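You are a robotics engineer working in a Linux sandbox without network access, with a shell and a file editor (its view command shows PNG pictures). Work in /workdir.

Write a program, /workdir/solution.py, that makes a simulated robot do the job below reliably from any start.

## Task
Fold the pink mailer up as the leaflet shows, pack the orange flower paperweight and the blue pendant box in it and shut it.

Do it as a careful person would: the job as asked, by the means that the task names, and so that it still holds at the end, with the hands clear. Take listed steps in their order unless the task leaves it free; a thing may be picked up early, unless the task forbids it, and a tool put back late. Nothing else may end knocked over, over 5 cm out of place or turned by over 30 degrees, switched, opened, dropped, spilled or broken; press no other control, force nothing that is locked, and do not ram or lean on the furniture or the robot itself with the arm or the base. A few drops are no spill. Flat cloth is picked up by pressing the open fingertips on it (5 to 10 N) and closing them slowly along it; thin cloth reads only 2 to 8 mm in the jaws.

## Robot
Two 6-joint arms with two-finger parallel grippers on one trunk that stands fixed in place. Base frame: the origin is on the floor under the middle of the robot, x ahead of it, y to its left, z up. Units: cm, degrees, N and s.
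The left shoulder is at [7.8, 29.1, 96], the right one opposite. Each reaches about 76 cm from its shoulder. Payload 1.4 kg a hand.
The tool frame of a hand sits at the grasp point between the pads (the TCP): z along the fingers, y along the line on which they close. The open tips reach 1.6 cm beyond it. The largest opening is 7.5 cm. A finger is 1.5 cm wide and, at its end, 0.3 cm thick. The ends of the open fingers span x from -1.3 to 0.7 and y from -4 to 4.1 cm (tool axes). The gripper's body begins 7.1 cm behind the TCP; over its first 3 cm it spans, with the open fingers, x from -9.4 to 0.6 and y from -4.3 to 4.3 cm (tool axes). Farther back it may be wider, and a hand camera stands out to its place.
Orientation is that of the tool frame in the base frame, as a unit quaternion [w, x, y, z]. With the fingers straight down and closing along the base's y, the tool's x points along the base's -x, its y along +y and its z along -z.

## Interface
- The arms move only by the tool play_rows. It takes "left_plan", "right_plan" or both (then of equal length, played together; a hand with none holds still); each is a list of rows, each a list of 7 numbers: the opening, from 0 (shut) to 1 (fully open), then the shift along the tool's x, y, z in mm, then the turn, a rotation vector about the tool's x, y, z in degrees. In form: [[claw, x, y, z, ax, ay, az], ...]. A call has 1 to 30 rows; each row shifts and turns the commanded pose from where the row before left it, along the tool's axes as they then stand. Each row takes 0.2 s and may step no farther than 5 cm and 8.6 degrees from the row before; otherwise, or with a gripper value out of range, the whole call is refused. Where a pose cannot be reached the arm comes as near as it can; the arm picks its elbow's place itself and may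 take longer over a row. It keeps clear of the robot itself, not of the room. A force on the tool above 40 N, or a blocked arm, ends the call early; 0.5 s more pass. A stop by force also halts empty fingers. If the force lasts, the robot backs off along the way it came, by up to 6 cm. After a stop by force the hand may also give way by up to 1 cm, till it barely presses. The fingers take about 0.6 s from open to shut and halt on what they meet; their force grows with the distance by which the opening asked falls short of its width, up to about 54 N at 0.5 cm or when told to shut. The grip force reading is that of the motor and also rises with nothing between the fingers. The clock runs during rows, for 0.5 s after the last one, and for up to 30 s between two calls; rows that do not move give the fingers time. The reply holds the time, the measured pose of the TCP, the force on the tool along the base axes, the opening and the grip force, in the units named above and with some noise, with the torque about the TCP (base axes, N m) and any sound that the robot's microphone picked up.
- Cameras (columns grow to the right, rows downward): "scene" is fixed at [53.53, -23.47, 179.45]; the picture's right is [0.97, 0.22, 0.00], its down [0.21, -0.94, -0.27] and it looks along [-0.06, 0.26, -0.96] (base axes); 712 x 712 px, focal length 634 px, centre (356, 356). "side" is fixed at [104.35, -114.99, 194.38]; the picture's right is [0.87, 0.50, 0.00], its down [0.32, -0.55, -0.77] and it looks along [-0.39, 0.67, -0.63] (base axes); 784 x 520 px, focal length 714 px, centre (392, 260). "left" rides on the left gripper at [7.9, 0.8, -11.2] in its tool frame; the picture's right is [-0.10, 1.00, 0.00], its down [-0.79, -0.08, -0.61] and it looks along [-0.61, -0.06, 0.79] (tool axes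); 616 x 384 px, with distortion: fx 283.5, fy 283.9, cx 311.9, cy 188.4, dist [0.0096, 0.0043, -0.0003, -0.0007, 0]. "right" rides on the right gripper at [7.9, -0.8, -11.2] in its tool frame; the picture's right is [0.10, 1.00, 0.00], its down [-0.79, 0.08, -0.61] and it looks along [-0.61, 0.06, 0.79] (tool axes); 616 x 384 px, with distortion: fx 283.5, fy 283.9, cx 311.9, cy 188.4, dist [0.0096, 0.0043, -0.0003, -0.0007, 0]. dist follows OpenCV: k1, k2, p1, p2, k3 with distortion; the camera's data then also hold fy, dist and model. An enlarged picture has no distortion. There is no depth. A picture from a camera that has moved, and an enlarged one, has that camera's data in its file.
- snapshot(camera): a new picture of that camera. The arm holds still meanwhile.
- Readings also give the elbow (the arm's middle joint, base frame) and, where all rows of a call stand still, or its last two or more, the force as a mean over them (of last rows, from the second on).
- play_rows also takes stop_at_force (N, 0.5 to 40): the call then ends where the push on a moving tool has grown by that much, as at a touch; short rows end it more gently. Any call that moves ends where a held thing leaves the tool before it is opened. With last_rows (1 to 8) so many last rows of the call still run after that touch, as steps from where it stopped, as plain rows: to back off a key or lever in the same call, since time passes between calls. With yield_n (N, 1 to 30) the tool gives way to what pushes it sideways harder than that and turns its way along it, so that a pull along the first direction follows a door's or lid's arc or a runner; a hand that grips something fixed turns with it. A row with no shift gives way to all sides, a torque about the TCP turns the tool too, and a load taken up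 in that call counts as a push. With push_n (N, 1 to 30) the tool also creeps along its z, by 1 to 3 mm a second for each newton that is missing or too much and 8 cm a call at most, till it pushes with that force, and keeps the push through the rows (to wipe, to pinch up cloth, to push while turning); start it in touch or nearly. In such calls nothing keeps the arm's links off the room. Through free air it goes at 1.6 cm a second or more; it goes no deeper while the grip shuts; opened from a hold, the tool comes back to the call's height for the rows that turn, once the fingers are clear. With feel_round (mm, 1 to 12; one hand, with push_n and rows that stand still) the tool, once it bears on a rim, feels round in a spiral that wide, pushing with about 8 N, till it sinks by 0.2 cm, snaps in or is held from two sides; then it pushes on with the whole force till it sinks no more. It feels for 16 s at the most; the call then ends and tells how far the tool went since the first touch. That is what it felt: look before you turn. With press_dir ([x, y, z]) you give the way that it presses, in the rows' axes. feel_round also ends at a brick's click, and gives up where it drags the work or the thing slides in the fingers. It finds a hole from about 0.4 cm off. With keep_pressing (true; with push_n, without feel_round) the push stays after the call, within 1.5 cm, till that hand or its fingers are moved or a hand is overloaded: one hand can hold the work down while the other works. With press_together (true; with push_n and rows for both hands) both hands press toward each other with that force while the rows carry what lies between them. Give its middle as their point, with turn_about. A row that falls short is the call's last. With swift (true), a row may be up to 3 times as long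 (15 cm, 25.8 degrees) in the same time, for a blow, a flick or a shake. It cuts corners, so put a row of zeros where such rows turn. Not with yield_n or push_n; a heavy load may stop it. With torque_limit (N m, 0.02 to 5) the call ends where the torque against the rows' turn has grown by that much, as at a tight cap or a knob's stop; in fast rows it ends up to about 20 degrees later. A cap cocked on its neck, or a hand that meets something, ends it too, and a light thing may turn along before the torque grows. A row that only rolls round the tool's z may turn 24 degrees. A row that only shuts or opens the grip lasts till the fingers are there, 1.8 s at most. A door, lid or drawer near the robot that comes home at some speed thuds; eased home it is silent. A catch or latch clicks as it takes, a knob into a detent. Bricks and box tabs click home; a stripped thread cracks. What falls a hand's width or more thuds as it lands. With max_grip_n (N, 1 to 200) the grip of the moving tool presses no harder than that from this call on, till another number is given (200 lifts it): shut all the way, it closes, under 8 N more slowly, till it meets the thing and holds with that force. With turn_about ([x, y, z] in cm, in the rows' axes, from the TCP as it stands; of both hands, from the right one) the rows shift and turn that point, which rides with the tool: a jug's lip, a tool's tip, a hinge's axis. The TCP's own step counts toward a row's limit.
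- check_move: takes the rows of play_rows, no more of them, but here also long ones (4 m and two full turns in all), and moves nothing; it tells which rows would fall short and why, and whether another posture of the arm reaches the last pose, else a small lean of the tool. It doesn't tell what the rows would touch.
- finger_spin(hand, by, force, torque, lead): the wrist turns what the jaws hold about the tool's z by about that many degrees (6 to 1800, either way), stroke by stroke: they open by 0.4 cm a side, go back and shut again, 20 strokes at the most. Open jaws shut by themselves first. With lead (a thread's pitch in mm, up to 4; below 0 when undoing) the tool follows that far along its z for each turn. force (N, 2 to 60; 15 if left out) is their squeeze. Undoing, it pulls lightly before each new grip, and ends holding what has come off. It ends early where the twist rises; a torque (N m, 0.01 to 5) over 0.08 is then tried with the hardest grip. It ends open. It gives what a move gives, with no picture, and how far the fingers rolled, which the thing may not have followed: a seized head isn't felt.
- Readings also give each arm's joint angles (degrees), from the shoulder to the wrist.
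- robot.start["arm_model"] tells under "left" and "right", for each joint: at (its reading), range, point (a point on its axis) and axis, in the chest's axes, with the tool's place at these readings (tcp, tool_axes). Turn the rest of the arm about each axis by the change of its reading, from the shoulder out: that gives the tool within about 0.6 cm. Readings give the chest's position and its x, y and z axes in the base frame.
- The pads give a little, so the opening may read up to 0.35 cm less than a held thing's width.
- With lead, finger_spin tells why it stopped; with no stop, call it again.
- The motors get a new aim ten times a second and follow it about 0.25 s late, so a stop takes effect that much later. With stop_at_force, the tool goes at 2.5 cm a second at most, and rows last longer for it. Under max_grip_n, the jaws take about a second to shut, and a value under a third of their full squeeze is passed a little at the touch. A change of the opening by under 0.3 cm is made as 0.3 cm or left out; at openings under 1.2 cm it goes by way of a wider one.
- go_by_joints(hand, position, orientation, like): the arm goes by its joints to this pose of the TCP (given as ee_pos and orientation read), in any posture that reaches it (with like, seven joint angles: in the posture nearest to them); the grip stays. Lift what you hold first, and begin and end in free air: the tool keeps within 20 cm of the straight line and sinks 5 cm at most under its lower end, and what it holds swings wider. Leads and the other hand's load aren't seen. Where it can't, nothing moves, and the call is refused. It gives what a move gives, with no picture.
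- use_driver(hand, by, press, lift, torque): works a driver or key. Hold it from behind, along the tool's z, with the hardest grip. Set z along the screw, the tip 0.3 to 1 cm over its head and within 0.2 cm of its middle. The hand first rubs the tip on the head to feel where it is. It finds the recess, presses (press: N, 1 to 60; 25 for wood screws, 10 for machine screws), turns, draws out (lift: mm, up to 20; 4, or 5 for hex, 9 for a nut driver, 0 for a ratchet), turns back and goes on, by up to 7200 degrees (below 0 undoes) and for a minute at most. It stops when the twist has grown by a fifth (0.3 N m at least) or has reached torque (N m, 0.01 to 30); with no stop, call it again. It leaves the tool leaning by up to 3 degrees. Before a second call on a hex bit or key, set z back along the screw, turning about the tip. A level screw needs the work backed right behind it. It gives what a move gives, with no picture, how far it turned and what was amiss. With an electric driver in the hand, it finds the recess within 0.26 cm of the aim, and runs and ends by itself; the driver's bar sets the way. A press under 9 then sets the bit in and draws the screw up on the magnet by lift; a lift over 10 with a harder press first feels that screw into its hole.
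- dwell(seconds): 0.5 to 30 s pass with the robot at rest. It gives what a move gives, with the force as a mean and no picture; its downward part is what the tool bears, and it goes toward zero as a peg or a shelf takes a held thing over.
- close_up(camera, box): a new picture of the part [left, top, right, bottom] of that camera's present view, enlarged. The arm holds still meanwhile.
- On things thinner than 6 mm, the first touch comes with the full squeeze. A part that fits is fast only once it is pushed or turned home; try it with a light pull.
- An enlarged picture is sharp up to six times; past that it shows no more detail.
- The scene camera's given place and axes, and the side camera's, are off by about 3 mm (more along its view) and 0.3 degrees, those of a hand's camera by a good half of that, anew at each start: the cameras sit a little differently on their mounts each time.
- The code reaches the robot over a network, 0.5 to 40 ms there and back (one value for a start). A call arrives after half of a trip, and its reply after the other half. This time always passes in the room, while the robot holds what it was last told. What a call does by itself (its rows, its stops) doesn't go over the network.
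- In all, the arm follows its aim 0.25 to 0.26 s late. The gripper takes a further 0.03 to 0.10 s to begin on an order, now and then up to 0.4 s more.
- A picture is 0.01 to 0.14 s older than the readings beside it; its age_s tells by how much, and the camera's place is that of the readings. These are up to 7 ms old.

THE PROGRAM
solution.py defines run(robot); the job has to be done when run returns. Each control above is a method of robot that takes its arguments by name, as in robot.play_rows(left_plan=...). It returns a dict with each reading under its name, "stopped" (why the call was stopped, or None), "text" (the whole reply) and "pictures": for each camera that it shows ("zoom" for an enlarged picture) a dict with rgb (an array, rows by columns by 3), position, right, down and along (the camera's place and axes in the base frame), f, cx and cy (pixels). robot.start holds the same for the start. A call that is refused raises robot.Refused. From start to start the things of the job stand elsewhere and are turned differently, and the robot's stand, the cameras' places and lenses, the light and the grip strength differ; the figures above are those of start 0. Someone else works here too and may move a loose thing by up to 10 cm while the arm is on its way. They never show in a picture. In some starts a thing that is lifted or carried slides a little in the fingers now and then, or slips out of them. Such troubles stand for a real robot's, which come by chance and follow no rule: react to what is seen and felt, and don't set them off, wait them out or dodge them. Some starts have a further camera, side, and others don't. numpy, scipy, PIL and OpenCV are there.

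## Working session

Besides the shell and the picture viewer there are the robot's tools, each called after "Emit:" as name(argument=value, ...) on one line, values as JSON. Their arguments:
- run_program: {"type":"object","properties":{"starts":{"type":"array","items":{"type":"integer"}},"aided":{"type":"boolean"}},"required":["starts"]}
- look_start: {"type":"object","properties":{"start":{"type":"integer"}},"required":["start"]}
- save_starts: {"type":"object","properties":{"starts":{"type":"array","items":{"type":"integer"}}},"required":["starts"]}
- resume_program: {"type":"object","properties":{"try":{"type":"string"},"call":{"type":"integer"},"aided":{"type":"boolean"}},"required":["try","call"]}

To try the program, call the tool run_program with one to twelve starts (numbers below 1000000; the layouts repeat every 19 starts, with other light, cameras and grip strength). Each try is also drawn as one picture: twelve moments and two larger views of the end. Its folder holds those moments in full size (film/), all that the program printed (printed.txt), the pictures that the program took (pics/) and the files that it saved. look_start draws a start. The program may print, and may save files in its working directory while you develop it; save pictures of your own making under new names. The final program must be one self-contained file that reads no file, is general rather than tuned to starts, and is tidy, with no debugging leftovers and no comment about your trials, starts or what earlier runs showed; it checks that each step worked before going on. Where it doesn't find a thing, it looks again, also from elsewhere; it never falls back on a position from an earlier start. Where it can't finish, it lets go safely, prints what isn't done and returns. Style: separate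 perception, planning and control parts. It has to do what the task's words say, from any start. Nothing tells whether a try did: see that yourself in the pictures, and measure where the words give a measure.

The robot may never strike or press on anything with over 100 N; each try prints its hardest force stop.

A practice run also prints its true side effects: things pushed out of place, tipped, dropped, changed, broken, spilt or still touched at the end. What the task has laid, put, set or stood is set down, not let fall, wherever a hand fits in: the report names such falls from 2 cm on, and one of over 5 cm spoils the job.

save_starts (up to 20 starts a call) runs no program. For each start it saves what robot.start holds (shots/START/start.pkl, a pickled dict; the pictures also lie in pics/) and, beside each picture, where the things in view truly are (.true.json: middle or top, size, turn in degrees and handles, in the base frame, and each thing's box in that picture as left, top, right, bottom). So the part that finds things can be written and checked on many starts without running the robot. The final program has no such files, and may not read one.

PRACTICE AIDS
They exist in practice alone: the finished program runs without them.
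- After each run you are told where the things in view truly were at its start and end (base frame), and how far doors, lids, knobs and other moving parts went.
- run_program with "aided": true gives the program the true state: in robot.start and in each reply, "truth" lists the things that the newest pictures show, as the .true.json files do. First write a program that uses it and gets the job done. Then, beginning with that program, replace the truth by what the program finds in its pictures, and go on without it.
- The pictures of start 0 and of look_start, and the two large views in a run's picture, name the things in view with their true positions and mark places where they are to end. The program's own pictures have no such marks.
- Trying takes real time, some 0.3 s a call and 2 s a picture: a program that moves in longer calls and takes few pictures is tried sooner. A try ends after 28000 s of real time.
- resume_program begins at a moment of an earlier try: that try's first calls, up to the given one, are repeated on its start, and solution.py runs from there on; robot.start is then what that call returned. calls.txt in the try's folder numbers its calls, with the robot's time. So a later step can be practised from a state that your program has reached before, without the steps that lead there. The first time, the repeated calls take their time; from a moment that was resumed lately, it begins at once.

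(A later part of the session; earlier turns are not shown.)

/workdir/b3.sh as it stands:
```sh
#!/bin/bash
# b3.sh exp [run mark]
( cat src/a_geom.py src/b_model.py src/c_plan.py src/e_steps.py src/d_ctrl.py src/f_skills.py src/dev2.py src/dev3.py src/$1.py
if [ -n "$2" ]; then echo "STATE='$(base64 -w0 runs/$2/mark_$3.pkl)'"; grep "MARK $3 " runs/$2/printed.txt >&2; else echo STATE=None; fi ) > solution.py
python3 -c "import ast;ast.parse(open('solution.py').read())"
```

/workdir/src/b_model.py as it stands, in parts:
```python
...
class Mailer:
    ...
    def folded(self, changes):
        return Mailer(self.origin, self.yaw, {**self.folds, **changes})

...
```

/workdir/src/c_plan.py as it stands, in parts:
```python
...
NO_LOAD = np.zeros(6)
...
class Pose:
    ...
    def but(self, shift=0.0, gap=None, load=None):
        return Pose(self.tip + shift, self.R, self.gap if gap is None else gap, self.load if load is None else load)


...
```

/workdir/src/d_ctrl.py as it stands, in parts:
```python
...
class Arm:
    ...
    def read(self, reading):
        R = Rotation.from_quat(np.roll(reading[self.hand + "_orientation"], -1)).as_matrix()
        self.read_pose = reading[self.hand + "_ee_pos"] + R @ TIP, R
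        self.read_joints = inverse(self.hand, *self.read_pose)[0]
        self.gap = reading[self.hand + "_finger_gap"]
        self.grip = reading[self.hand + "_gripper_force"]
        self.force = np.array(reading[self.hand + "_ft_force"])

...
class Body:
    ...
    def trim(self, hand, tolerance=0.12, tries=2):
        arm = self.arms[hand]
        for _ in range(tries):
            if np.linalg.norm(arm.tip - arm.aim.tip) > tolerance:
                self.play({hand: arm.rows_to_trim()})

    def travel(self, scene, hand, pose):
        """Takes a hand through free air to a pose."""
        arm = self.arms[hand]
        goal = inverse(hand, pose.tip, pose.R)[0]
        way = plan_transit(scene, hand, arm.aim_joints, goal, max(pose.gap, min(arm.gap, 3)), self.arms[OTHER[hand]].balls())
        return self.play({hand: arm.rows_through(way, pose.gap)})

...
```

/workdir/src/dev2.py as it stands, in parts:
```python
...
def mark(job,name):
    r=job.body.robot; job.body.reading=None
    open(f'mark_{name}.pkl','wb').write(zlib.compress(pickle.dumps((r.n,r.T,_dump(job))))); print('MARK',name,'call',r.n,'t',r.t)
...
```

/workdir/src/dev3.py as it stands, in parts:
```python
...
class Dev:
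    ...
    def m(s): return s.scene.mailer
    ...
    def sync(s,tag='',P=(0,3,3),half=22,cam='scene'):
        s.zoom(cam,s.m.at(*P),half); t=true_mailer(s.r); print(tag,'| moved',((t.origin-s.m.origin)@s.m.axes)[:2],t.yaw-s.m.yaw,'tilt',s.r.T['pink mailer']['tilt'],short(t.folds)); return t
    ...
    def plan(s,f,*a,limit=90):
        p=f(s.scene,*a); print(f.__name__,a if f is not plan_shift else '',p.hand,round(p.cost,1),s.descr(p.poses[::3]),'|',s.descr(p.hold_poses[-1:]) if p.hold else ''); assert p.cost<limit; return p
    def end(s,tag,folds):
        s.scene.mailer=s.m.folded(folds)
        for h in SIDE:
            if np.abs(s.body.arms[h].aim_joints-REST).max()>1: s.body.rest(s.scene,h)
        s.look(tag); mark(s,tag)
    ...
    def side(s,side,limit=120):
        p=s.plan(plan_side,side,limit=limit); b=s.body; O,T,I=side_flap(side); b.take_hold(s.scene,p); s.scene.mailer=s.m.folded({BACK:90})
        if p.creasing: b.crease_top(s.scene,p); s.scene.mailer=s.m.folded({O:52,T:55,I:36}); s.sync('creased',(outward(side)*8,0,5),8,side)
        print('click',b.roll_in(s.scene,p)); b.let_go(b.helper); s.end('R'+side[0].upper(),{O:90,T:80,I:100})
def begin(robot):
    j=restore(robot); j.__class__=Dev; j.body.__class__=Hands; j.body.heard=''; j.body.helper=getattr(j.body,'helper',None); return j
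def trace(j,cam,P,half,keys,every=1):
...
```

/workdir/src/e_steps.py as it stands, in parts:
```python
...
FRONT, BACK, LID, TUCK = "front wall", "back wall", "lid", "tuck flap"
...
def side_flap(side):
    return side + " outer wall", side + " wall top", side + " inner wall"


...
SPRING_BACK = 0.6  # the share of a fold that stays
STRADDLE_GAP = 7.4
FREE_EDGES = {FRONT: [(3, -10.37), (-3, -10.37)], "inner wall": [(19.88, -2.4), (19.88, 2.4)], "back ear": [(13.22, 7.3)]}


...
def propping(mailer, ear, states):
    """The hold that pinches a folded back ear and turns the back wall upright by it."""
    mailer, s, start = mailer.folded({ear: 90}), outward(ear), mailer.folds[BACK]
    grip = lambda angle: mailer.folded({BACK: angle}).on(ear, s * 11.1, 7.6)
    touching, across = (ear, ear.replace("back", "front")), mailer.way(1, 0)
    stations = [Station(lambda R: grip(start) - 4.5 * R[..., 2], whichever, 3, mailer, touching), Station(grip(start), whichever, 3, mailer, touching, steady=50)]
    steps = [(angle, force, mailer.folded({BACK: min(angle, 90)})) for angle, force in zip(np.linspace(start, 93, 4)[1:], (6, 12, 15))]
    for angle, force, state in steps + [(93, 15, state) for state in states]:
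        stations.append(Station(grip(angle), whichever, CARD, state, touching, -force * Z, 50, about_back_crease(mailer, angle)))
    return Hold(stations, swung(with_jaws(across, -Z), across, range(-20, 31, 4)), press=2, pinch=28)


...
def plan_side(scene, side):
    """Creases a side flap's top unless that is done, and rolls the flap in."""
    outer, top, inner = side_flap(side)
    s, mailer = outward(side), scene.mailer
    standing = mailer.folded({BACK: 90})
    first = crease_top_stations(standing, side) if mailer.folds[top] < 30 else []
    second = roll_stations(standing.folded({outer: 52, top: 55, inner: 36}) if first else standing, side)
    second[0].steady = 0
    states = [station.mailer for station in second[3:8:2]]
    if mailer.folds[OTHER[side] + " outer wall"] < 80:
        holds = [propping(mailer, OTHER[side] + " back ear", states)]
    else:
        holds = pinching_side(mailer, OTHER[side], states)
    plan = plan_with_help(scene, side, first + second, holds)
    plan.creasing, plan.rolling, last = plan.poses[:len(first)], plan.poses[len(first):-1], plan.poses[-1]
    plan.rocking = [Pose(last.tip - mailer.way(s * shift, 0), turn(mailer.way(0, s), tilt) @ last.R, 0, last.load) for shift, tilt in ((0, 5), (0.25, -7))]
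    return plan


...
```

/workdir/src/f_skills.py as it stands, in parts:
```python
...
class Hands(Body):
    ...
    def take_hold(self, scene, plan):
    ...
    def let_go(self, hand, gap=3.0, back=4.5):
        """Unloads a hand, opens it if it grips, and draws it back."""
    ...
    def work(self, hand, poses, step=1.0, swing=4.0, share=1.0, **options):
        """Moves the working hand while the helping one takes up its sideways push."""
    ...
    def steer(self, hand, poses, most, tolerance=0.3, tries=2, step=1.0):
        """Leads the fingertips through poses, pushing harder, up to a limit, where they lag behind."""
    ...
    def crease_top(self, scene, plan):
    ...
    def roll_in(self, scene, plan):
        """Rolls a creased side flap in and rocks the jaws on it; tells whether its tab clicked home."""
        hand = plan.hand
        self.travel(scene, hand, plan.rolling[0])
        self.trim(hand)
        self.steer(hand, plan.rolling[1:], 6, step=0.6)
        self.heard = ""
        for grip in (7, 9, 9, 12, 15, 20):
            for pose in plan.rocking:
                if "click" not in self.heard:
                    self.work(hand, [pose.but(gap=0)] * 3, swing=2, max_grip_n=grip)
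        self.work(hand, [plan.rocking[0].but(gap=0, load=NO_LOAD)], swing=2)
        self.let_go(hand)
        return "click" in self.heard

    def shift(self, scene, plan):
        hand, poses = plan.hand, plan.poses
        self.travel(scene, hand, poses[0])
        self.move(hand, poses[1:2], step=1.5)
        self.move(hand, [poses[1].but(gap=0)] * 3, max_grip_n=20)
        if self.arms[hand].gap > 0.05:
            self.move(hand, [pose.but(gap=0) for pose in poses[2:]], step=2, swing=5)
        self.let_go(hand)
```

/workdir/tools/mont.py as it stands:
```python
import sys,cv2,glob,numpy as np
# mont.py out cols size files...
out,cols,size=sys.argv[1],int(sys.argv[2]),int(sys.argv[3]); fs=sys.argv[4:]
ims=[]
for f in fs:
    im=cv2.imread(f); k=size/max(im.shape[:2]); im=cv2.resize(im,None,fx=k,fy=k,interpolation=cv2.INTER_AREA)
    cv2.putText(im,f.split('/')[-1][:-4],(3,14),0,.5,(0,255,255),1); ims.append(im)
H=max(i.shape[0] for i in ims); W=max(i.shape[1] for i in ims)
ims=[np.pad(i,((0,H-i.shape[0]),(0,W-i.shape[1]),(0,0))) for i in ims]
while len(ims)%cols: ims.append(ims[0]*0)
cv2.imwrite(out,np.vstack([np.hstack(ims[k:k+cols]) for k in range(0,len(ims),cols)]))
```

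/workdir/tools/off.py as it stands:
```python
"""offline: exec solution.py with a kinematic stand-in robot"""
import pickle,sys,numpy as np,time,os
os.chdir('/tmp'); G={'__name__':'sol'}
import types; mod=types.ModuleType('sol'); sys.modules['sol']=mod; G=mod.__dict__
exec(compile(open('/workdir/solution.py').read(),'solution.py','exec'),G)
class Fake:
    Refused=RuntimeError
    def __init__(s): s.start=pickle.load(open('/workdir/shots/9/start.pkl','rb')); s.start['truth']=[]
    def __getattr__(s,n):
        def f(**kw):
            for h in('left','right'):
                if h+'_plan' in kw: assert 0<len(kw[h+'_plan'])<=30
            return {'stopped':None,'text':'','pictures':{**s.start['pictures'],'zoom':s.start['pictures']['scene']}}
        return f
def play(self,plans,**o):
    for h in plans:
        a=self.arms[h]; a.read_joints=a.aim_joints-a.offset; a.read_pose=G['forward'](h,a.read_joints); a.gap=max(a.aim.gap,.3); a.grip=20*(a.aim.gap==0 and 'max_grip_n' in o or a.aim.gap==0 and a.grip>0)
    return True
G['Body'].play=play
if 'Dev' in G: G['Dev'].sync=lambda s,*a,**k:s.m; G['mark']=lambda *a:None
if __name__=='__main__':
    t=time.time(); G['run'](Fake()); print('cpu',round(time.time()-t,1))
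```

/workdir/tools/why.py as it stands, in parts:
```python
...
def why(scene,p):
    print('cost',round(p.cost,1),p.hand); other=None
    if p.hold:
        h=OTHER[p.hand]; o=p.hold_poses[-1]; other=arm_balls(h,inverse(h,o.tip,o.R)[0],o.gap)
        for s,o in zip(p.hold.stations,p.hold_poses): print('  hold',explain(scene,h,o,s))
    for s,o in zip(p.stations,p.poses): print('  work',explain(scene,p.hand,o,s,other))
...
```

```bash
cd /workdir && python3 tools/mont.py /tmp/m.png 4 400 runs/066_start9/pics/310_zoom.png runs/066_start9/pics/351_zoom.png runs/066_start9/pics/377_zoom.png runs/066_start9/pics/414_zoom.png $(ls runs/067_start9/pics/*zoom.png | sed -n '4p;7p;9p;14p')
```

```text
(no output)
```

View /tmp/m.png

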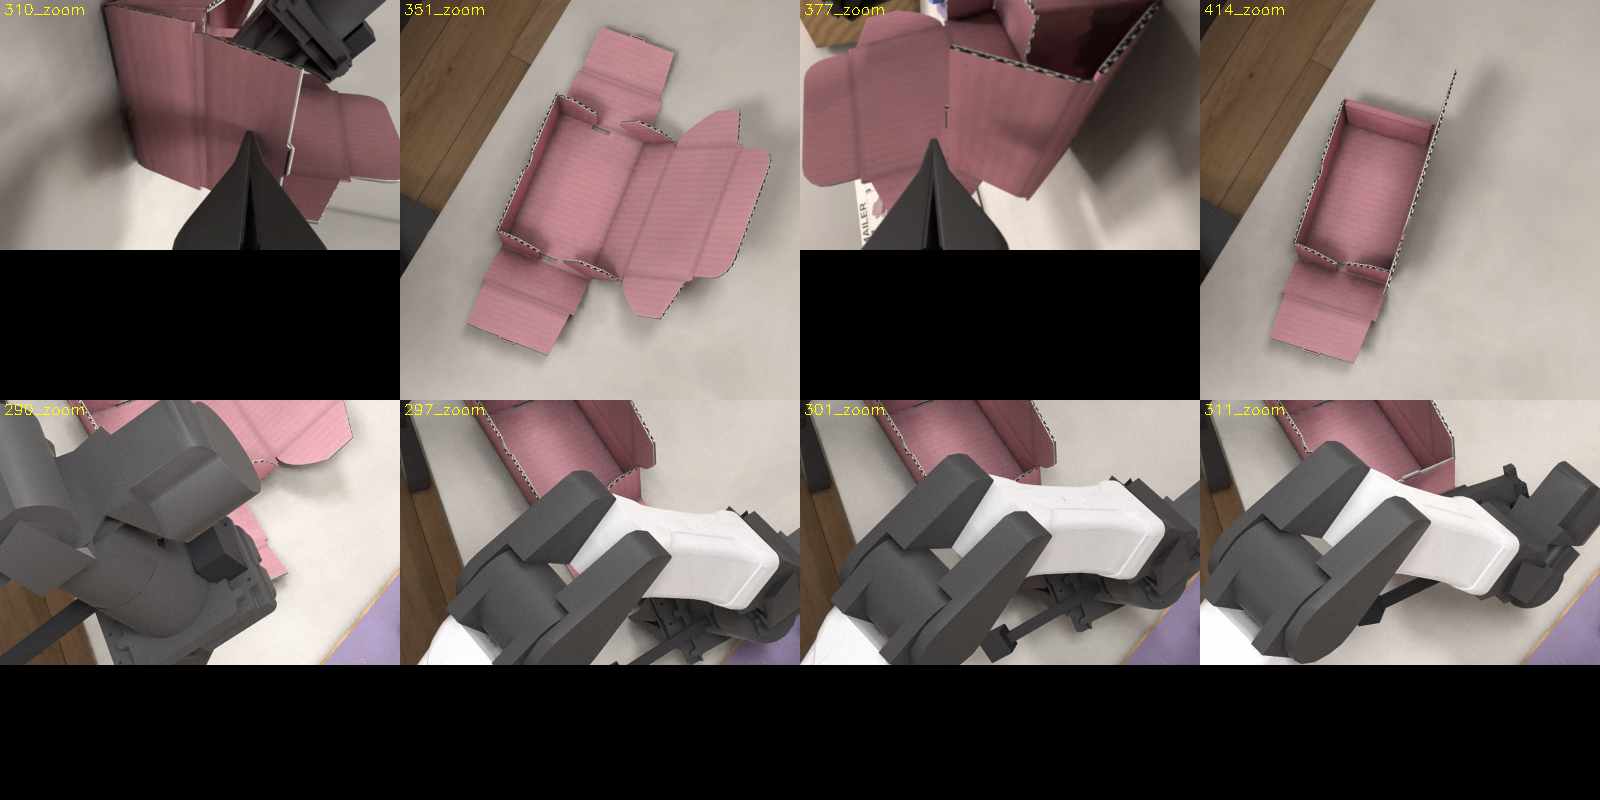

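```bash
cd /workdir && python3 - <<'E'
s=open('src/e_steps.py').read()
s=s.replace("""    steps = [(angle, force, mailer.folded({BACK: min(angle, 90)})) for angle, force in zip(np.linspace(start, 93, 4)[1:], (6, 12, 15))]
    for angle, force, state in steps + [(93, 15, state) for state in states]:
""","""    steps = [(angle, force, mailer.folded({BACK: angle})) for angle, force in zip(np.linspace(start, PROPPED, 4)[1:], (6, 11, 13))]
    for angle, force, state in steps + [(PROPPED, 13, state) for state in states]:
""")
s=s.replace("STRADDLE_GAP = 7.4\n","STRADDLE_GAP = 7.4\nPROPPED = 85  # the back wall's angle at which its ear fits under a side wall's top, and its wing is clear of it\n")
s=s.replace("standing = mailer.folded({BACK: 90})","standing = mailer.folded({BACK: PROPPED + 2})")
open('src/e_steps.py','w').write(s)
s=open('src/dev3.py').read()
s=s.replace("b.take_hold(s.scene,p); s.scene.mailer=s.m.folded({BACK:90})","b.take_hold(s.scene,p); s.scene.mailer=s.m.folded({BACK:87}); s.sync('held')")
open('src/dev3.py','w').write(s)
E
cat > src/e42.py <<'E'
def run(robot):
    j=begin(robot); b=j.body; print(j.m.origin,j.m.yaw)
    j.side('right'); j.side('left')
E
./b3.sh e42 066_start9 RBE; python3 tools/off.py | grep -v TEXT
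```

```text
[42.2 16.9 74. ] -83.0
plan_side ('right',) right 37.0 42@6/x-84 45@6/x-84 75@-6/x-96 83@-6/x-96 47@-43/x-110 43@-47/x-107 33@-84/x-93 | 52@-90/x-90
click False
plan_side ('left',) left 40.6 42@-174/x-84 45@-174/x-84 75@-162/x-72 83@-156/x-66 47@-137/x-70 43@-133/x-73 36@-95/x-87 | 50@-90/x-90
click False
cpu 1.6MARK RBE call 238 t 0
```

Emit:
resume_program(try="066_start9", call=238, aided=true)

```text
start 9: the program crashed; ended at 628 s after 68 calls; force stops 0; side effects: none; picture: runs/068_start9/film.png
truly, at the start (base frame, cm): pink mailer middle [41.8, 21.4, 74.1], turned -86.0 degrees; orange flower paperweight middle [52.8, -17.4, 76.2], turned -56.0 degrees; pink mailer inside top [42.2, 21.4, 74.3], turned -86.0 degrees; blue pendant box middle [61.5, -11.5, 76.1], turned -51.0 degrees; pink mailer front wall middle [34.1, 20.8, 74.1], turned to 0.0 degrees (shut 90.0, open 0.0); pink mailer left front ear middle [33.4, 31.5, 74.1], turned to -0.0 degrees (shut 90.0, open 0.0); pink mailer right front ear middle [35.0, 10.1, 74.1], turned to -0.0 degrees (shut 90.0, open 0.0); pink mailer left outer wall middle [41.0, 32.8, 74.1], turned to -0.0 degrees (shut 90.0, open 0.0); pink mailer right outer wall middle [42.7, 9.9, 74.1], turned to -0.0 degrees (shut 90.0, open 0.0); pink mailer left wall top middle [40.8, 35.8, 74.1], turned to -0.0 degrees (shut 90.0, open 0.0); pink mailer back wall middle [49.6, 21.9, 74.1], turned to -0.0 degrees (shut 90.0, open 0.0); pink mailer left inner wall middle [40.6, 38.7, 74.1], turned to -0.0 degrees (shut 90.0, open 0.0); pink mailer right wall top middle [42.9, 6.9, 74.1], turned to -0.0 degrees (shut 90.0, open 0.0); pink mailer left back ear middle [48.7, 32.6, 74.1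], turned to 0.0 degrees (shut 90.0, open 0.0); pink mailer right back ear middle [50.3, 11.2, 74.1], turned to 0.0 degrees (shut 90.0, open 0.0); pink mailer right inner wall middle [43.1, 4.0, 74.1], turned to -0.0 degrees (shut 90.0, open 0.0)
truly, at the end (base frame, cm): pink mailer middle [41.8, 17.2, 74.1], turned -83.0 degrees; orange flower paperweight middle [52.8, -17.4, 76.2], turned -56.0 degrees; pink mailer inside top [42.2, 17.3, 74.3], turned -83.0 degrees; blue pendant box middle [61.5, -11.5, 76.1], turned -51.0 degrees; pink mailer left front ear middle [37.7, 25.2, 76.8], turned to 90.7 degrees (shut 90.0, open 0.0); pink mailer left lid wing middle [52.4, 28.2, 82.1], turned to 0.1 degrees (shut 90.0, open 0.0); pink mailer left back ear middle [45.8, 26.3, 77.5], turned to 90.3 degrees (shut 90.0, open 0.0); pink mailer tuck flap middle [58.3, 19.3, 87.5], turned to -0.0 degrees (shut 90.0, open 0.0); pink mailer front wall middle [36.5, 16.6, 76.8], turned to 86.0 degrees (shut 90.0, open 0.0); pink mailer left inner wall middle [39.7, 34.3, 75.1], turned to 20.2 degrees (shut 90.0, open 0.0); pink mailer left wall top middle [40.0, 31.6, 74.2], turned to -0.2 degrees (shut 90.0, open 0.0); pink mailer lid middle [53.6, 18.7, 82.0], turned to -0.5 degrees (shut 90.0, open 0.0); pink mailer left outer wall middle [40.4, 28.6, 74.2], turned to 0.8 degrees (shut 90.0, open 0.0); pink mailer right inner wall middle [43.0, 7.7, 79.8], turned to 58.7 degrees (shut 90.0, open 0.0); pink mailer back wall middle [48.7, 18.1, 76.2], turned to 49.9 degrees (shut 90.0, open 0.0); pink mailer right front ear middle [39.8, 8.3, 76.8], turned to 86.8 degrees (shut 90.0, open 0.0)
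truly, parts that move: pink mailer front wall turns from 90 (shut) to 0 (open) degrees: 0 at the start, 0 to 86 on the way, 86 at the end; pink mailer left front ear turns from 90 (shut) to 0 (open) degrees: -0 at the start, -0 to 93.1 on the way, 90.7 at the end; pink mailer right front ear turns from 90 (shut) to 0 (open) degrees: -0 at the start, -0 to 91.5 on the way, 86.8 at the end; pink mailer left outer wall turns from 90 (shut) to 0 (open) degrees: -0 at the start, -0 to 2.2 on the way, 0.8 at the end; pink mailer right outer wall turns from 90 (shut) to 0 (open) degrees: -0 at the start, -0 to 90.5 on the way, 64.7 at the end; pink mailer left wall top turns from 90 (shut) to 0 (open) degrees: -0 at the start, -0.2 to -0 on the way, -0.2 at the end; pink mailer back wall turns from 90 (shut) to 0 (open) degrees: -0 at the start, -0 to 86.9 on the way, 49.9 at the end; pink mailer left inner wall turns from 90 (shut) to 0 (open) degrees: -0 at the start, -0 to 20.2 on the way, 20.2 at the end
[42.2 16.9 74. ] -83.0
plan_side ('right',) right 37.0 42@6/x-84 45@6/x-84 75@-6/x-96 83@-6/x-96 47@-43/x-110 43@-47/x-107 33@-84/x-93 | 52@-90/x-90
held | moved [0.01 0.1 ] 2.0 tilt 0 FW=86 BW=85 RFE=88 RBE=88 RIW=19 LFE=93 LBE=89 LIW=20
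creased | moved [-0.24 -0.27] 0.0 tilt 0 FW=86 BW=86 RFE=88 RBE=90 ROW=52 RWT=54 RIW=22 LFE=93 LBE=91 LIW=20
click False
RR | moved [-0.35 -0.36] 0.0 tilt 0 FW=86 BW=50 RFE=87 RBE=88 ROW=65 RWT=53 RIW=59 RLW=-1 LFE=91 LBE=90 LIW=20
MARK RR call 306 t 0
plan_side ('left',) left 336.7 42@-174/x-84 45@-174/x-84 75@-162/x-72 83@-156/x-66 47@-137/x-70 43@-133/x-73 33@-96/x-87 | 
Traceback (most recent call last):
  File "solution.py", line 1190, in run
    j.side('right'); j.side('left')
                     ~~~~~~^^^^^^^^
  File "solution.py", line 1172, in side
    p=s.plan(plan_side,side,limit=limit); b=s.body; O,T,I=side_flap(side); b.take_hold(s.scene,p); s.scene.mailer=s.m.folded({BACK:87}); s.sync('held')
  File "solution.py", line 1160, in plan
    p=f(s.scene,*a); print(f.__name__,a if f is not plan_shift else '',p.hand,round(p.cost,1),s.descr(p.poses[::3]),'|',s.descr(p.hold_poses[-1:]) if p.hold else ''); assert p.cost<limit; return p
                                                                                                                                                                              ^^^^^^^^^^^^
AssertionError
```

```bash
cd /workdir && cat > src/e42.py <<'E'
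def run(robot):
    j=begin(robot); b=j.body; side='right'
    p=j.plan(plan_side,side); O,T,I=side_flap(side); b.take_hold(j.scene,p); j.scene.mailer=j.m.folded({BACK:87}); j.sync('held')
    b.crease_top(j.scene,p); j.scene.mailer=j.m.folded({O:52,T:55,I:26}); j.sync('creased',(8,0,5),8,side); mark(j,'CR')
    for q in p.rolling+p.rocking: print((q.tip-j.m.origin)@j.m.axes,q.gap)
    trace(j,'right',(8,0,4),6,(BACK,'right back ear','right front ear',O,T,I)); print(b.roll_in(j.scene,p))
E
./b3.sh e42 066_start9 RBE; python3 tools/off.py | grep -v TEXT | head -3
```

```text
plan_side ('right',) right 37.0 42@6/x-84 45@6/x-84 75@-6/x-96 83@-6/x-96 47@-43/x-110 43@-47/x-107 33@-84/x-93 | 52@-90/x-90
[11.32  0.    7.72] 7.5
[ 8.96 -0.    4.87] 7.5MARK RBE call 238 t 0
```

Emit:
resume_program(try="066_start9", call=238, aided=true)

```text
start 9: the program ran to its end; ended at 615 s after 95 calls; force stops 0; side effects: pm box left front ear is still touched; pm box left back ear is still touched; picture: runs/069_start9/film.png
truly, at the start (base frame, cm): pink mailer middle [41.8, 21.4, 74.1], turned -86.0 degrees; orange flower paperweight middle [52.8, -17.4, 76.2], turned -56.0 degrees; pink mailer inside top [42.2, 21.4, 74.3], turned -86.0 degrees; blue pendant box middle [61.5, -11.5, 76.1], turned -51.0 degrees; pink mailer front wall middle [34.1, 20.8, 74.1], turned to 0.0 degrees (shut 90.0, open 0.0); pink mailer left front ear middle [33.4, 31.5, 74.1], turned to -0.0 degrees (shut 90.0, open 0.0); pink mailer right front ear middle [35.0, 10.1, 74.1], turned to -0.0 degrees (shut 90.0, open 0.0); pink mailer left outer wall middle [41.0, 32.8, 74.1], turned to -0.0 degrees (shut 90.0, open 0.0); pink mailer right outer wall middle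 [42.7, 9.9, 74.1], turned to -0.0 degrees (shut 90.0, open 0.0); pink mailer left wall top middle [40.8, 35.8, 74.1], turned to -0.0 degrees (shut 90.0, open 0.0); pink mailer back wall middle [49.6, 21.9, 74.1], turned to -0.0 degrees (shut 90.0, open 0.0); pink mailer left inner wall middle [40.6, 38.7, 74.1], turned to -0.0 degrees (shut 90.0, open 0.0); pink mailer right wall top middle [42.9, 6.9, 74.1], turned to -0.0 degrees (shut 90.0, open 0.0); pink mailer left back ear middle [48.7, 32.6, 74.1], turned to 0.0 degrees (shut 90.0, open 0.0); pink mailer right back ear middle [50.3, 11.2, 74.1], turned to 0.0 degrees (shut 90.0, open 0.0); pink mailer right inner wall middle [43.1, 4.0, 74.1], turned to -0.0 degrees (shut 90.0, open 0.0)
truly, at the end (base frame, cm): pink mailer middle [41.8, 17.1, 74.2], turned -83.0 degrees; orange flower paperweight middle [52.8, -17.4, 76.2], turned -56.0 degrees; pink mailer inside top [42.2, 17.2, 74.3], turned -83.0 degrees; blue pendant box middle [61.5, -11.5, 76.1], turned -51.0 degrees; pink mailer left back ear middle [43.6, 25.9, 76.6], turned to 90.6 degrees (shut 90.0, open 0.0); pink mailer right wall top middle [42.8, 8.7, 79.5], turned to 79.2 degrees (shut 90.0, open 0.0); pink mailer left front ear middle [37.8, 25.1, 76.7], turned to 91.6 degrees (shut 90.0, open 0.0); pink mailer left outer wall middle [40.4, 28.6, 74.2], turned to 1.0 degrees (shut 90.0, open 0.0); pink mailer right front ear middle [39.8, 8.3, 76.7], turned to 89.4 degrees (shut 90.0, open 0.0); pink mailer right inner wall middle [42.7, 9.1, 77.0], turned to 99.9 degrees (shut 90.0, open 0.0); pink mailer right outer wall middle [42.8, 8.4, 76.8], turned to 89.6 degrees (shut 90.0, open 0.0); pink mailer left wall top middle [40.0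, 31.5, 74.2], turned to -0.2 degrees (shut 90.0, open 0.0); pink mailer right back ear middle [45.6, 9.0, 76.6], turned to 89.5 degrees (shut 90.0, open 0.0); pink mailer left lid wing middle [45.6, 27.3, 84.5], turned to 0.1 degrees (shut 90.0, open 0.0); pink mailer right lid wing middle [47.9, 8.2, 84.5], turned to -1.2 degrees (shut 90.0, open 0.0); pink mailer left inner wall middle [39.7, 34.2, 75.2], turned to 20.2 degrees (shut 90.0, open 0.0)
truly, parts that move: pink mailer front wall turns from 90 (shut) to 0 (open) degrees: 0 at the start, 0 to 86 on the way, 86 at the end; pink mailer left front ear turns from 90 (shut) to 0 (open) degrees: -0 at the start, -0 to 93.1 on the way, 91.6 at the end; pink mailer right front ear turns from 90 (shut) to 0 (open) degrees: -0 at the start, -0 to 91.3 on the way, 89.4 at the end; pink mailer left outer wall turns from 90 (shut) to 0 (open) degrees: -0 at the start, -0 to 3.1 on the way, 1 at the end; pink mailer right outer wall turns from 90 (shut) to 0 (open) degrees: -0 at the start, -0 to 90.5 on the way, 89.6 at the end; pink mailer left wall top turns from 90 (shut) to 0 (open) degrees: -0 at the start, -0.2 to -0 on the way, -0.2 at the end; pink mailer back wall turns from 90 (shut) to 0 (open) degrees: -0 at the start, -0 to 86.5 on the way, 86.5 at the end; pink mailer left inner wall turns from 90 (shut) to 0 (open) degrees: -0 at the start, -0 to 20.2 on the way, 20.2 at the end
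 89.2, 88.0, 96.3, 35.4] L [-8.39  2.34  1.97] R [7.25 0.86 3.16] moved [-0.37 -0.56] -1 gaps 0.22 3.61
  297 rl [86.4, 89.3, 89.3, 89.0, 97.8, 46.4] L [-8.42  2.38  2.01] R [7.43 0.77 2.94] moved [-0.37 -0.56] -1 gaps 0.22 2.81
  299 rl [86.4, 89.3, 89.3, 89.0, 97.8, 46.4] L [-8.44  2.33  1.96] R [7.53 0.83 2.94] moved [-0.37 -0.56] -1 gaps 0.22 2.81
  301 rl [86.4, 89.3, 89.3, 89.0, 98.0, 60.6] L [-8.51  2.36  1.96] R [7.9  0.86 2.61] moved [-0.37 -0.56] -1 gaps 0.22 2.14
  303 rl [86.5, 89.3, 89.3, 88.9, 97.9, 61.7] L [-8.53  2.35  1.96] R [7.92 0.87 2.53] moved [-0.37 -0.56] -1 gaps 0.22 2.14
  305 rl [86.5, 89.3, 89.3, 88.9, 97.9, 61.8] L [-8.54  2.35  1.97] R [7.97 0.88 2.45] moved [-0.37 -0.56] -1 gaps 0.22 2.14
  307 rl [86.5, 89.3, 89.3, 88.8, 97.9, 61.8] L [-8.58  2.35  1.99] R [7.97 0.86 2.43] moved [-0.37 -0.56] -1 gaps 0.22 2.14
  309 rl [86.5, 89.4, 89.3, 89.1, 92.2, 69.4] L [-8.15  2.26  1.82] R [7.77 0.89 2.67] moved [-0.37 -0.56] -1 gaps 0.28 1.99
  311 rl [86.5, 90.0, 90.2, 90.5, 87.7, 73.9] L [-8.21  2.33  1.82] R [7.69 0.58 3.14] moved [-0.26 -0.47] 0 gaps 0.29 2.3
  313 rl [86.5, 89.7, 89.7, 90.3, 87.4, 74.7] L [-8.15  2.31  1.79] R [7.72 0.95 2.92] moved [-0.26 -0.47] 0 gaps 0.28 1.83
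  315 rl [86.5, 90.6, 90.6, 90.5, 86.5, 75.6] L [-8.25  2.25  1.78] R [7.68 0.67 3.51] moved [-0.25 -0.37] 0 gaps 0.29 2.11
  317 rl [86.5, 89.8, 89.8, 90.4, 85.2, 77.7] L [-8.16  2.24  1.78] R [7.72 0.96 3.02] moved [-0.25 -0.37] 0 gaps 0.28 1.76
  319 rl [86.5, 90.3, 90.4, 90.5, 84.8, 78.2] L [-8.24  2.14  1.77] R [7.73 0.61 3.5 ] moved [-0.24 -0.27] 0 gaps 0.29 2.04
  321 rl [86.5, 89.7, 89.8, 90.3, 81.8, 82.8] L [-8.14  2.24  1.76] R [7.79 1.01 3.21] moved [-0.25 -0.37] 0 gaps 0.28 1.62
  323 rl [86.5, 91.6, 91.3, 90.5, 80.8, 84.2] L [-8.27  2.14  1.76] R [7.78 0.65 3.58] moved [-0.24 -0.27] 0 gaps 0.29 1.9
  325 rl [86.5, 89.5, 89.5, 90.0, 69.0, 110.9] L [-8.15  2.23  1.76] R [8.03 0.93 3.22] moved [-0.25 -0.37] 0 gaps 0.27 0.91
TEXT 326 ['heard: click']
  327 rl [86.5, 90.0, 90.0, 90.5, 79.7, 100.7] L [-8.25  2.11  1.76] R [8.16 0.7  3.65] moved [-0.24 -0.27] 0 gaps 0.27 1.16
  329 rl [86.5, 89.5, 89.5, 89.7, 79.6, 100.8] L [-8.39  2.18  1.69] R [8.32 1.01 3.13] moved [-0.25 -0.37] 0 gaps 0.27 0.92
  331 r [86.5, 89.5, 89.4, 89.6, 79.2, 99.9] L [-8.4   2.18  1.69] R [8.47 0.54 2.66] moved [-0.25 -0.37] 0 gaps 0.27 3.02
  333 r [86.5, 89.5, 89.4, 89.6, 79.2, 99.9] L [-8.4   2.18  1.69] R [ 8.37 -2.17  5.94] moved [-0.25 -0.37] 0 gaps 0.27 3.02
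True
```

```bash
cd /workdir && cut -c1-170 runs/069_start9/printed.txt | head -36; python3 tools/mont.py /tmp/m.png 4 400 $(ls runs/069_start9/pics/*zoom.png | sed -n '4p;8p;12p;16p;20p;22p;23p;31p')
```

```text
plan_side ('right',) right 37.0 42@6/x-84 45@6/x-84 75@-6/x-96 83@-6/x-96 47@-43/x-110 43@-47/x-107 33@-84/x-93 | 52@-90/x-90
held | moved [ 0.1  -0.01] 2.0 tilt 0 FW=86 BW=85 RFE=88 RBE=88 RIW=19 LFE=93 LBE=88 LIW=20
creased | moved [-0.25 -0.37] 0.0 tilt 0 FW=86 BW=86 RFE=88 RBE=90 ROW=52 RWT=54 RIW=22 LFE=93 LBE=91 LIW=20
MARK CR call 265 t 0
[11.32  0.    7.72] 7.5
[ 8.96 -0.    4.87] 7.5
[7.25 0.   6.  ] 7.5
[6.02 0.   6.16] 7.5
[ 6.75 -0.    4.94] 5.251112520962949
[6.86 0.   3.69] 4.5187965379148585
[7.19 0.   2.98] 3.6269114950156958
[7.56 0.   2.55] 2.850849100609173
[7.92 0.   2.28] 2.1209423489925463
[8.4 0.  2.4] 0
[8.15 0.   2.4 ] 0
  267 r [86.0, 88.2, 87.7, 52.0, 53.8, 22.3] L [-8.49  2.39  2.07] R [11.18 -0.31  7.71] moved [-0.25 -0.37] 0 gaps 0.22 7.5
  269 r [86.0, 88.2, 87.7, 52.0, 53.8, 22.3] L [-8.49  2.39  2.07] R [11.89 -0.27  7.07] moved [-0.25 -0.37] 0 gaps 0.22 7.5
  271 r [86.0, 88.2, 87.7, 51.6, 53.8, 22.3] L [-8.49  2.39  2.07] R [11.9   0.5   7.52] moved [-0.25 -0.37] 0 gaps 0.22 7.5
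  273 rl [86.0, 88.2, 87.7, 51.4, 53.8, 22.3] L [-8.49  2.39  2.07] R [ 9.37 -0.08  4.64] moved [-0.25 -0.37] 0 gaps 0.22 7.5
  275 rl [86.0, 88.2, 87.7, 51.4, 53.8, 22.3] L [-8.47  2.35  2.04] R [9.27 0.34 4.87] moved [-0.25 -0.37] 0 gaps 0.22 7.5
  277 rl [86.0, 88.2, 87.7, 75.9, 53.7, 22.3] L [-8.09  2.53  2.16] R [6.74 0.4  6.64] moved [-0.25 -0.37] 0 gaps 0.22 7.5
  279 rl [86.0, 88.2, 87.7, 75.3, 53.7, 22.3] L [-8.16  2.47  2.14] R [6.84 0.46 6.55] moved [-0.25 -0.37] 0 gaps 0.22 7.5
  281 rl [86.0, 89.2, 89.2, 88.5, 53.7, 22.3] L [-8.05  2.64  2.19] R [5.85 0.42 6.56] moved [-0.26 -0.47] 0 gaps 0.22 7.5
  283 rl [86.0, 89.3, 89.2, 88.5, 53.7, 22.3] L [-8.06  2.63  2.19] R [5.87 0.44 6.53] moved [-0.26 -0.47] 0 gaps 0.22 7.5
  285 rl [86.2, 88.6, 88.5, 83.7, 70.4, 26.8] L [-8.09  2.55  2.16] R [6.99 0.43 4.54] moved [-0.37 -0.56] -1 gaps 0.22 5.31
  287 rl [86.2, 88.3, 88.3, 82.2, 72.7, 27.4] L [-8.15  2.51  2.11] R [7.19 0.47 4.47] moved [-0.37 -0.56] -1 gaps 0.22 5.31
  289 rl [86.3, 89.0, 89.0, 87.0, 80.3, 30.3] L [-8.19  2.49  2.09] R [6.77 0.48 4.03] moved [-0.37 -0.56] -1 gaps 0.22 4.51
  291 rl [86.3, 88.7, 88.7, 85.0, 83.8, 31.5] L [-8.21  2.39  2.06] R [7.03 0.56 3.84] moved [-0.37 -0.56] -1 gaps 0.22 4.51
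  293 rl [86.3, 89.9, 89.9, 90.4, 94.2, 35.4] L [-8.26  2.32  2.  ] R [6.92 0.69 3.22] moved [-0.37 -0.56] -1 gaps 0.22 3.61
  295 rl [86.3, 89.2, 89.2, 88.0, 96.3, 35.4] L [-8.39  2.34  1.97] R [7.25 0.86 3.16] moved [-0.37 -0.56] -1 gaps 0.22 3.61
  297 rl [86.4, 89.3, 89.3, 89.0, 97.8, 46.4] L [-8.42  2.38  2.01] R [7.43 0.77 2.94] moved [-0.37 -0.56] -1 gaps 0.22 2.81
  299 rl [86.4, 89.3, 89.3, 89.0, 97.8, 46.4] L [-8.44  2.33  1.96] R [7.53 0.83 2.94] moved [-0.37 -0.56] -1 gaps 0.22 2.81
  301 rl [86.4, 89.3, 89.3, 89.0, 98.0, 60.6] L [-8.51  2.36  1.96] R [7.9  0.86 2.61] moved [-0.37 -0.56] -1 gaps 0.22 2.14
  303 rl [86.5, 89.3, 89.3, 88.9, 97.9, 61.7] L [-8.53  2.35  1.96] R [7.92 0.87 2.53] moved [-0.37 -0.56] -1 gaps 0.22 2.14
  305 rl [86.5, 89.3, 89.3, 88.9, 97.9, 61.8] L [-8.54  2.35  1.97] R [7.97 0.88 2.45] moved [-0.37 -0.56] -1 gaps 0.22 2.14
  307 rl [86.5, 89.3, 89.3, 88.8, 97.9, 61.8] L [-8.58  2.35  1.99] R [7.97 0.86 2.43] moved [-0.37 -0.56] -1 gaps 0.22 2.14
```

View /tmp/m.png

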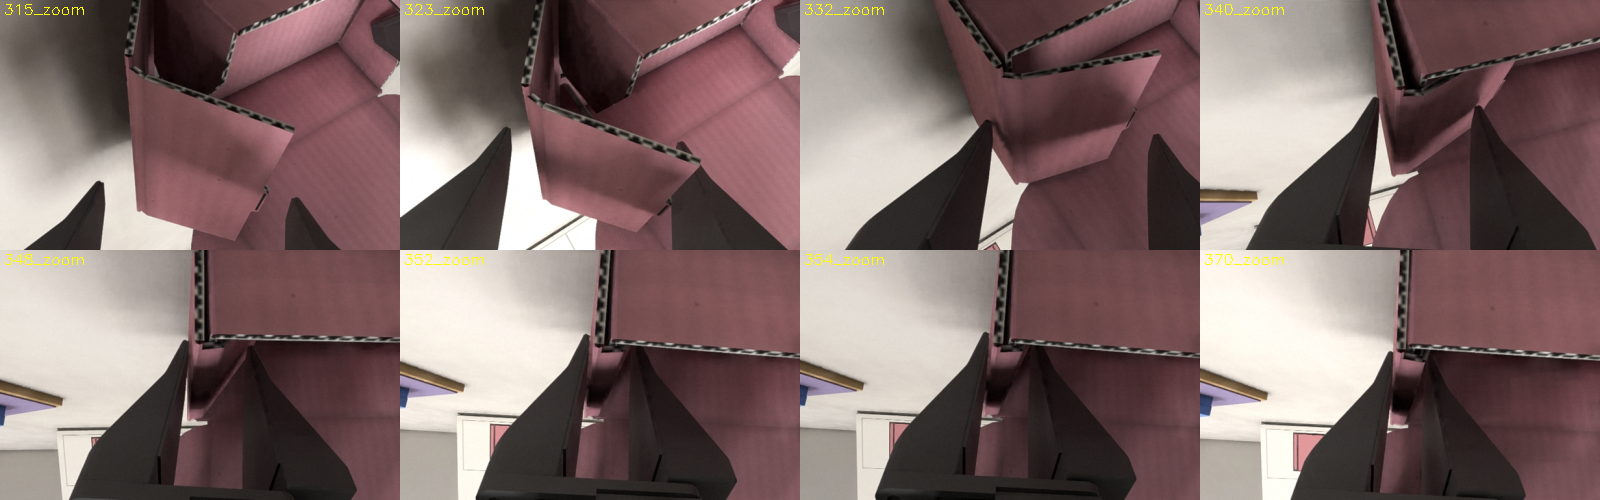

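```bash
cd /workdir && python3 - <<'E'
s=open('src/f_skills.py').read()
old=s[s.index("        self.heard = \"\"\n        for grip in (7"):s.index("    def shift(")]
new='''        self.heard = ""
        level, tilted = plan.rocking
        for grip in (12, 15, 19):
            self.work(hand, [tilted.but(gap=arm.gap + 0.6)] * 2, swing=3, max_grip_n=200)
            self.work(hand, [tilted] * 3, max_grip_n=grip)
            for _ in range(2):  # one stroke lifts the tab over the base, the other sinks it into its slot
                self.work(hand, [level.but((arm.tip - level.tip) * Z + 0.2 * Z, load=level.load + np.r_[3 * Z, 0, 0, 0])] * 2, swing=2)
                self.work(hand, [tilted.but(load=tilted.load - np.r_[1.5 * Z, 0, 0, 0])] * 2, swing=2)
                if "click" in self.heard:
                    break
            if "click" in self.heard:
                break
        self.work(hand, [level.but(load=NO_LOAD)], swing=2)
        self.let_go(hand)
        return "click" in self.heard

'''
s=s.replace(old,new).replace("""        hand = plan.hand
        self.travel(scene, hand, plan.rolling[0])""","""        hand, arm = plan.hand, self.arms[plan.hand]
        self.travel(scene, hand, plan.rolling[0])""")
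open('src/f_skills.py','w').write(s)
s=open('src/e_steps.py').read()
s=s.replace("for shift, tilt in ((0, 5), (0.25, -7))]","for shift, tilt in ((0, 7), (0.4, -7))]")
open('src/e_steps.py','w').write(s)
E
cat > src/e42.py <<'E'
def run(robot):
    j=begin(robot); b=j.body; side='right'; O,T,I=side_flap(side); m=j.m
    j.scene.mailer=m.folded({BACK:37,O:0,T:0,I:19}); p=j.plan(plan_side,side); j.scene.mailer=m
    b.travel(j.scene,side,p.rolling[0]); b.trim(side); b.steer(side,p.rolling[1:],6,step=.6); b.travel=b.trim=b.steer=lambda *a,**k:0
    off=trace(j,'right',(8,0,4),6,(BACK,O,T,I)); print(b.roll_in(j.scene,p)); off(); del b.travel,b.trim,b.steer
    b.let_go(b.helper); j.end('RR',{O:90,T:80,I:100})
    side='left'; O,T,I=side_flap(side); p=j.plan(plan_side,side); b.take_hold(j.scene,p); j.sync('held'); b.crease_top(j.scene,p); j.scene.mailer=j.m.folded({O:52,T:55,I:26}); j.sync('creased',(-8,0,5),8,side)
    b.travel(j.scene,side,p.rolling[0]); b.trim(side); b.steer(side,p.rolling[1:],6,step=.6); b.travel=b.trim=b.steer=lambda *a,**k:0
    off=trace(j,side,(-8,0,4),6,(BACK,O,T,I)); print(b.roll_in(j.scene,p)); off(); del b.travel,b.trim,b.steer
    b.let_go(b.helper); j.end('RL',{O:90,T:80,I:100})
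E
./b3.sh e42 069_start9 CR; python3 tools/off.py | grep -v TEXT | grep -v '^  ' | head
```

```text
plan_side ('right',) right 37.0 42@6/x-84 45@6/x-84 75@-6/x-96 83@-6/x-96 47@-43/x-110 43@-47/x-107 33@-84/x-93 | 52@-90/x-90
False
plan_side ('left',) left 40.6 42@-174/x-84 45@-174/x-84 75@-162/x-72 83@-156/x-66 47@-137/x-70 43@-133/x-73 36@-95/x-87 | 50@-90/x-90
False
cpu 1.3MARK CR call 265 t 0
```

Emit:
resume_program(try="069_start9", call=265, aided=true)

```text
start 9: the program ran to its end; ended at 702 s after 108 calls; force stops 0; side effects: none; picture: runs/070_start9/film.png
truly, at the start (base frame, cm): pink mailer middle [41.8, 21.4, 74.1], turned -86.0 degrees; orange flower paperweight middle [52.8, -17.4, 76.2], turned -56.0 degrees; pink mailer inside top [42.2, 21.4, 74.3], turned -86.0 degrees; blue pendant box middle [61.5, -11.5, 76.1], turned -51.0 degrees; pink mailer front wall middle [34.1, 20.8, 74.1], turned to 0.0 degrees (shut 90.0, open 0.0); pink mailer left front ear middle [33.4, 31.5, 74.1], turned to -0.0 degrees (shut 90.0, open 0.0); pink mailer right front ear middle [35.0, 10.1, 74.1], turned to -0.0 degrees (shut 90.0, open 0.0); pink mailer left outer wall middle [41.0, 32.8, 74.1], turned to -0.0 degrees (shut 90.0, open 0.0); pink mailer right outer wall middle [42.7, 9.9, 74.1], turned to -0.0 degrees (shut 90.0, open 0.0); pink mailer left wall top middle [40.8, 35.8, 74.1], turned to -0.0 degrees (shut 90.0, open 0.0); pink mailer back wall middle [49.6, 21.9, 74.1], turned to -0.0 degrees (shut 90.0, open 0.0); pink mailer left inner wall middle [40.6, 38.7, 74.1], turned to -0.0 degrees (shut 90.0, open 0.0); pink mailer right wall top middle [42.9, 6.9, 74.1], turned to -0.0 degrees (shut 90.0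, open 0.0); pink mailer left back ear middle [48.7, 32.6, 74.1], turned to 0.0 degrees (shut 90.0, open 0.0); pink mailer right back ear middle [50.3, 11.2, 74.1], turned to 0.0 degrees (shut 90.0, open 0.0); pink mailer right inner wall middle [43.1, 4.0, 74.1], turned to -0.0 degrees (shut 90.0, open 0.0)
truly, at the end (base frame, cm): pink mailer middle [42.2, 16.9, 74.1], turned -87.0 degrees; orange flower paperweight middle [52.8, -17.4, 76.2], turned -56.0 degrees; pink mailer inside top [42.6, 16.9, 74.3], turned -87.0 degrees; blue pendant box middle [61.5, -11.5, 76.1], turned -51.0 degrees; pink mailer tuck flap middle [47.6, 17.2, 91.7], turned to -0.0 degrees (shut 90.0, open 0.0); pink mailer left lid wing middle [47.0, 26.8, 84.5], turned to 0.1 degrees (shut 90.0, open 0.0); pink mailer lid middle [47.5, 17.2, 84.4], turned to -0.6 degrees (shut 90.0, open 0.0); pink mailer left wall top middle [41.7, 25.4, 79.5], turned to 81.8 degrees (shut 90.0, open 0.0); pink mailer left front ear middle [38.8, 25.2, 76.7], turned to 89.4 degrees (shut 90.0, open 0.0); pink mailer left inner wall middle [41.8, 25.0, 77.0], turned to 97.3 degrees (shut 90.0, open 0.0); pink mailer left outer wall middle [41.7, 25.7, 76.8], turned to 89.5 degrees (shut 90.0, open 0.0); pink mailer left back ear middle [44.7, 25.5, 76.7], turned to 89.4 degrees (shut 90.0, open 0.0); pink mailer front wall middle [37.0, 16.6, 76.8], turned to 89.2 degrees (shut 90.0, open 0.0); pink mailer right lid wing middle [48.0, 7.6, 84.5], turned to 0.1 degrees (shut 90.0, open 0.0); pink mailer right wall top middle [42.6, 8.4, 79.5], turned to 83.0 degrees (shut 90.0, open 0.0); pink mailer back wall middle [47.4, 17.2, 76.8], turned to 89.3 degrees (shut 90.0, open 0.0)
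truly, parts that move: pink mailer front wall turns from 90 (shut) to 0 (open) degrees: 0 at the start, 0 to 89.2 on the way, 89.2 at the end; pink mailer left front ear turns from 90 (shut) to 0 (open) degrees: -0 at the start, -0 to 93.6 on the way, 89.4 at the end; pink mailer right front ear turns from 90 (shut) to 0 (open) degrees: -0 at the start, -0 to 91.1 on the way, 89.4 at the end; pink mailer left outer wall turns from 90 (shut) to 0 (open) degrees: -0 at the start, -0 to 90.6 on the way, 89.5 at the end; pink mailer right outer wall turns from 90 (shut) to 0 (open) degrees: -0 at the start, -0 to 90.5 on the way, 89.5 at the end; pink mailer left wall top turns from 90 (shut) to 0 (open) degrees: -0 at the start, -0.2 to 97.5 on the way, 81.8 at the end; pink mailer back wall turns from 90 (shut) to 0 (open) degrees: -0 at the start, -0 to 90.2 on the way, 89.3 at the end; pink mailer left inner wall turns from 90 (shut) to 0 (open) degrees: -0 at the start, -0 to 105.5 on the way, 97.3 at the end
107 33@-84/x-93 | 52@-90/x-90
  288 rl [86.5, 90.5, 92.7, 66.8] L [-8.07  2.59  2.22] R [7.7  0.72 2.47] moved [-0.37 -0.56] -1 gaps 0.2 2.81
  290 rl [86.6, 90.5, 71.9, 99.1] L [-8.07  2.59  2.21] R [8.08 0.73 2.63] moved [-0.37 -0.56] -1 gaps 0.27 2.03
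  292 rl [86.9, 89.8, 71.6, 108.3] L [-8.08  2.54  2.2 ] R [8.15 1.37 2.91] moved [-0.38 -0.66] -2 gaps 0.27 0.99
TEXT 293 ['heard: click']
  294 rl [86.9, 90.5, 79.6, 100.8] L [-8.18  2.55  2.18] R [8.2  0.7  2.98] moved [-0.25 -0.37] 0 gaps 0.27 1.19
  296 rl [86.9, 89.6, 79.7, 100.7] L [-8.22  2.31  1.98] R [8.34 1.37 2.39] moved [-0.38 -0.66] -2 gaps 0.27 0.97
  298 r [86.9, 89.6, 79.8, 99.3] L [-8.22  2.25  1.91] R [8.66 0.91 1.92] moved [-0.38 -0.66] -2 gaps 0.27 2.95
  300 r [86.9, 89.6, 79.8, 99.3] L [-8.23  2.23  1.89] R [ 8.59 -1.28  5.93] moved [-0.38 -0.66] -2 gaps 0.27 2.95
True
RR | moved [-0.32 -0.16] -4.0 tilt 0 FW=88 BW=90 RFE=89 RBE=89 ROW=90 RWT=80 RIW=99 LFE=93 LBE=90 LIW=20
MARK RR call 305 t 0
plan_side ('left',) left 41.0 42@-174/x-84 45@-174/x-84 75@-156/x-66 83@-150/x-60 47@-137/x-70 43@-133/x-73 33@-96/x-87 | 50@-90/x-90
held | moved [0.2  0.09] 0.0 tilt 0 FW=88 BW=90 RFE=90 RBE=90 ROW=90 RWT=80 RIW=100 LFE=93 LBE=90 LIW=20
creased | moved [0.2  0.09] 0.0 tilt 0 FW=89 BW=90 RFE=90 RBE=90 ROW=90 RWT=82 RIW=99 LFE=93 LBE=92 LOW=52 LWT=52 LIW=33
  352 lr [89.5, 90.5, 97.5, 60.2] L [-7.51 -0.23  2.6 ] R [7.91 0.8  3.34] moved [0.31 0.18] -1 gaps 2.81 0.87
  354 lr [89.5, 90.5, 96.5, 61.5] L [-7.52 -0.22  2.63] R [7.91 0.79 3.33] moved [0.31 0.18] -1 gaps 2.81 0.92
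  356 lr [89.5, 88.9, 76.7, 93.3] L [-8.07 -0.08  3.22] R [8.   0.78 3.32] moved [0.21 0.19] -1 gaps 1.48 0.92
  358 lr [89.5, 90.6, 72.3, 98.6] L [-7.93 -0.22  2.72] R [7.95 0.74 3.3 ] moved [0.32 0.28] -1 gaps 1.88 0.92
  360 lr [89.5, 89.8, 74.7, 105.5] L [-8.34 -0.04  3.11] R [7.92 0.7  3.3 ] moved [0.31 0.18] 0 gaps 0.97 0.92
TEXT 361 ['heard: click']
  362 lr [89.5, 90.5, 81.9, 98.6] L [-8.25 -0.31  2.65] R [7.89 0.77 3.29] moved [0.32 0.28] -1 gaps 1.34 0.92
  364 lr [89.5, 89.6, 81.8, 98.6] L [-8.5  -0.06  2.58] R [8.17 0.8  3.24] moved [0.31 0.18] 0 gaps 0.94 0.92
  366 l [89.5, 89.5, 81.8, 97.3] L [-8.61 -0.43  2.4 ] R [8.18 0.81 3.24] moved [0.31 0.18] 0 gaps 3.0 0.92
  368 l [89.5, 89.5, 81.8, 97.3] L [-8.62 -2.37  6.54] R [8.18 0.81 3.24] moved [0.31 0.18] 0 gaps 3.0 0.92
True
RL | moved [0.31 0.18] 0.0 tilt 0 FW=89 BW=89 RFE=89 RBE=89 ROW=90 RWT=83 RIW=96 LFE=89 LBE=89 LOW=90 LWT=82 LIW=97
MARK RL call 373 t 0
```

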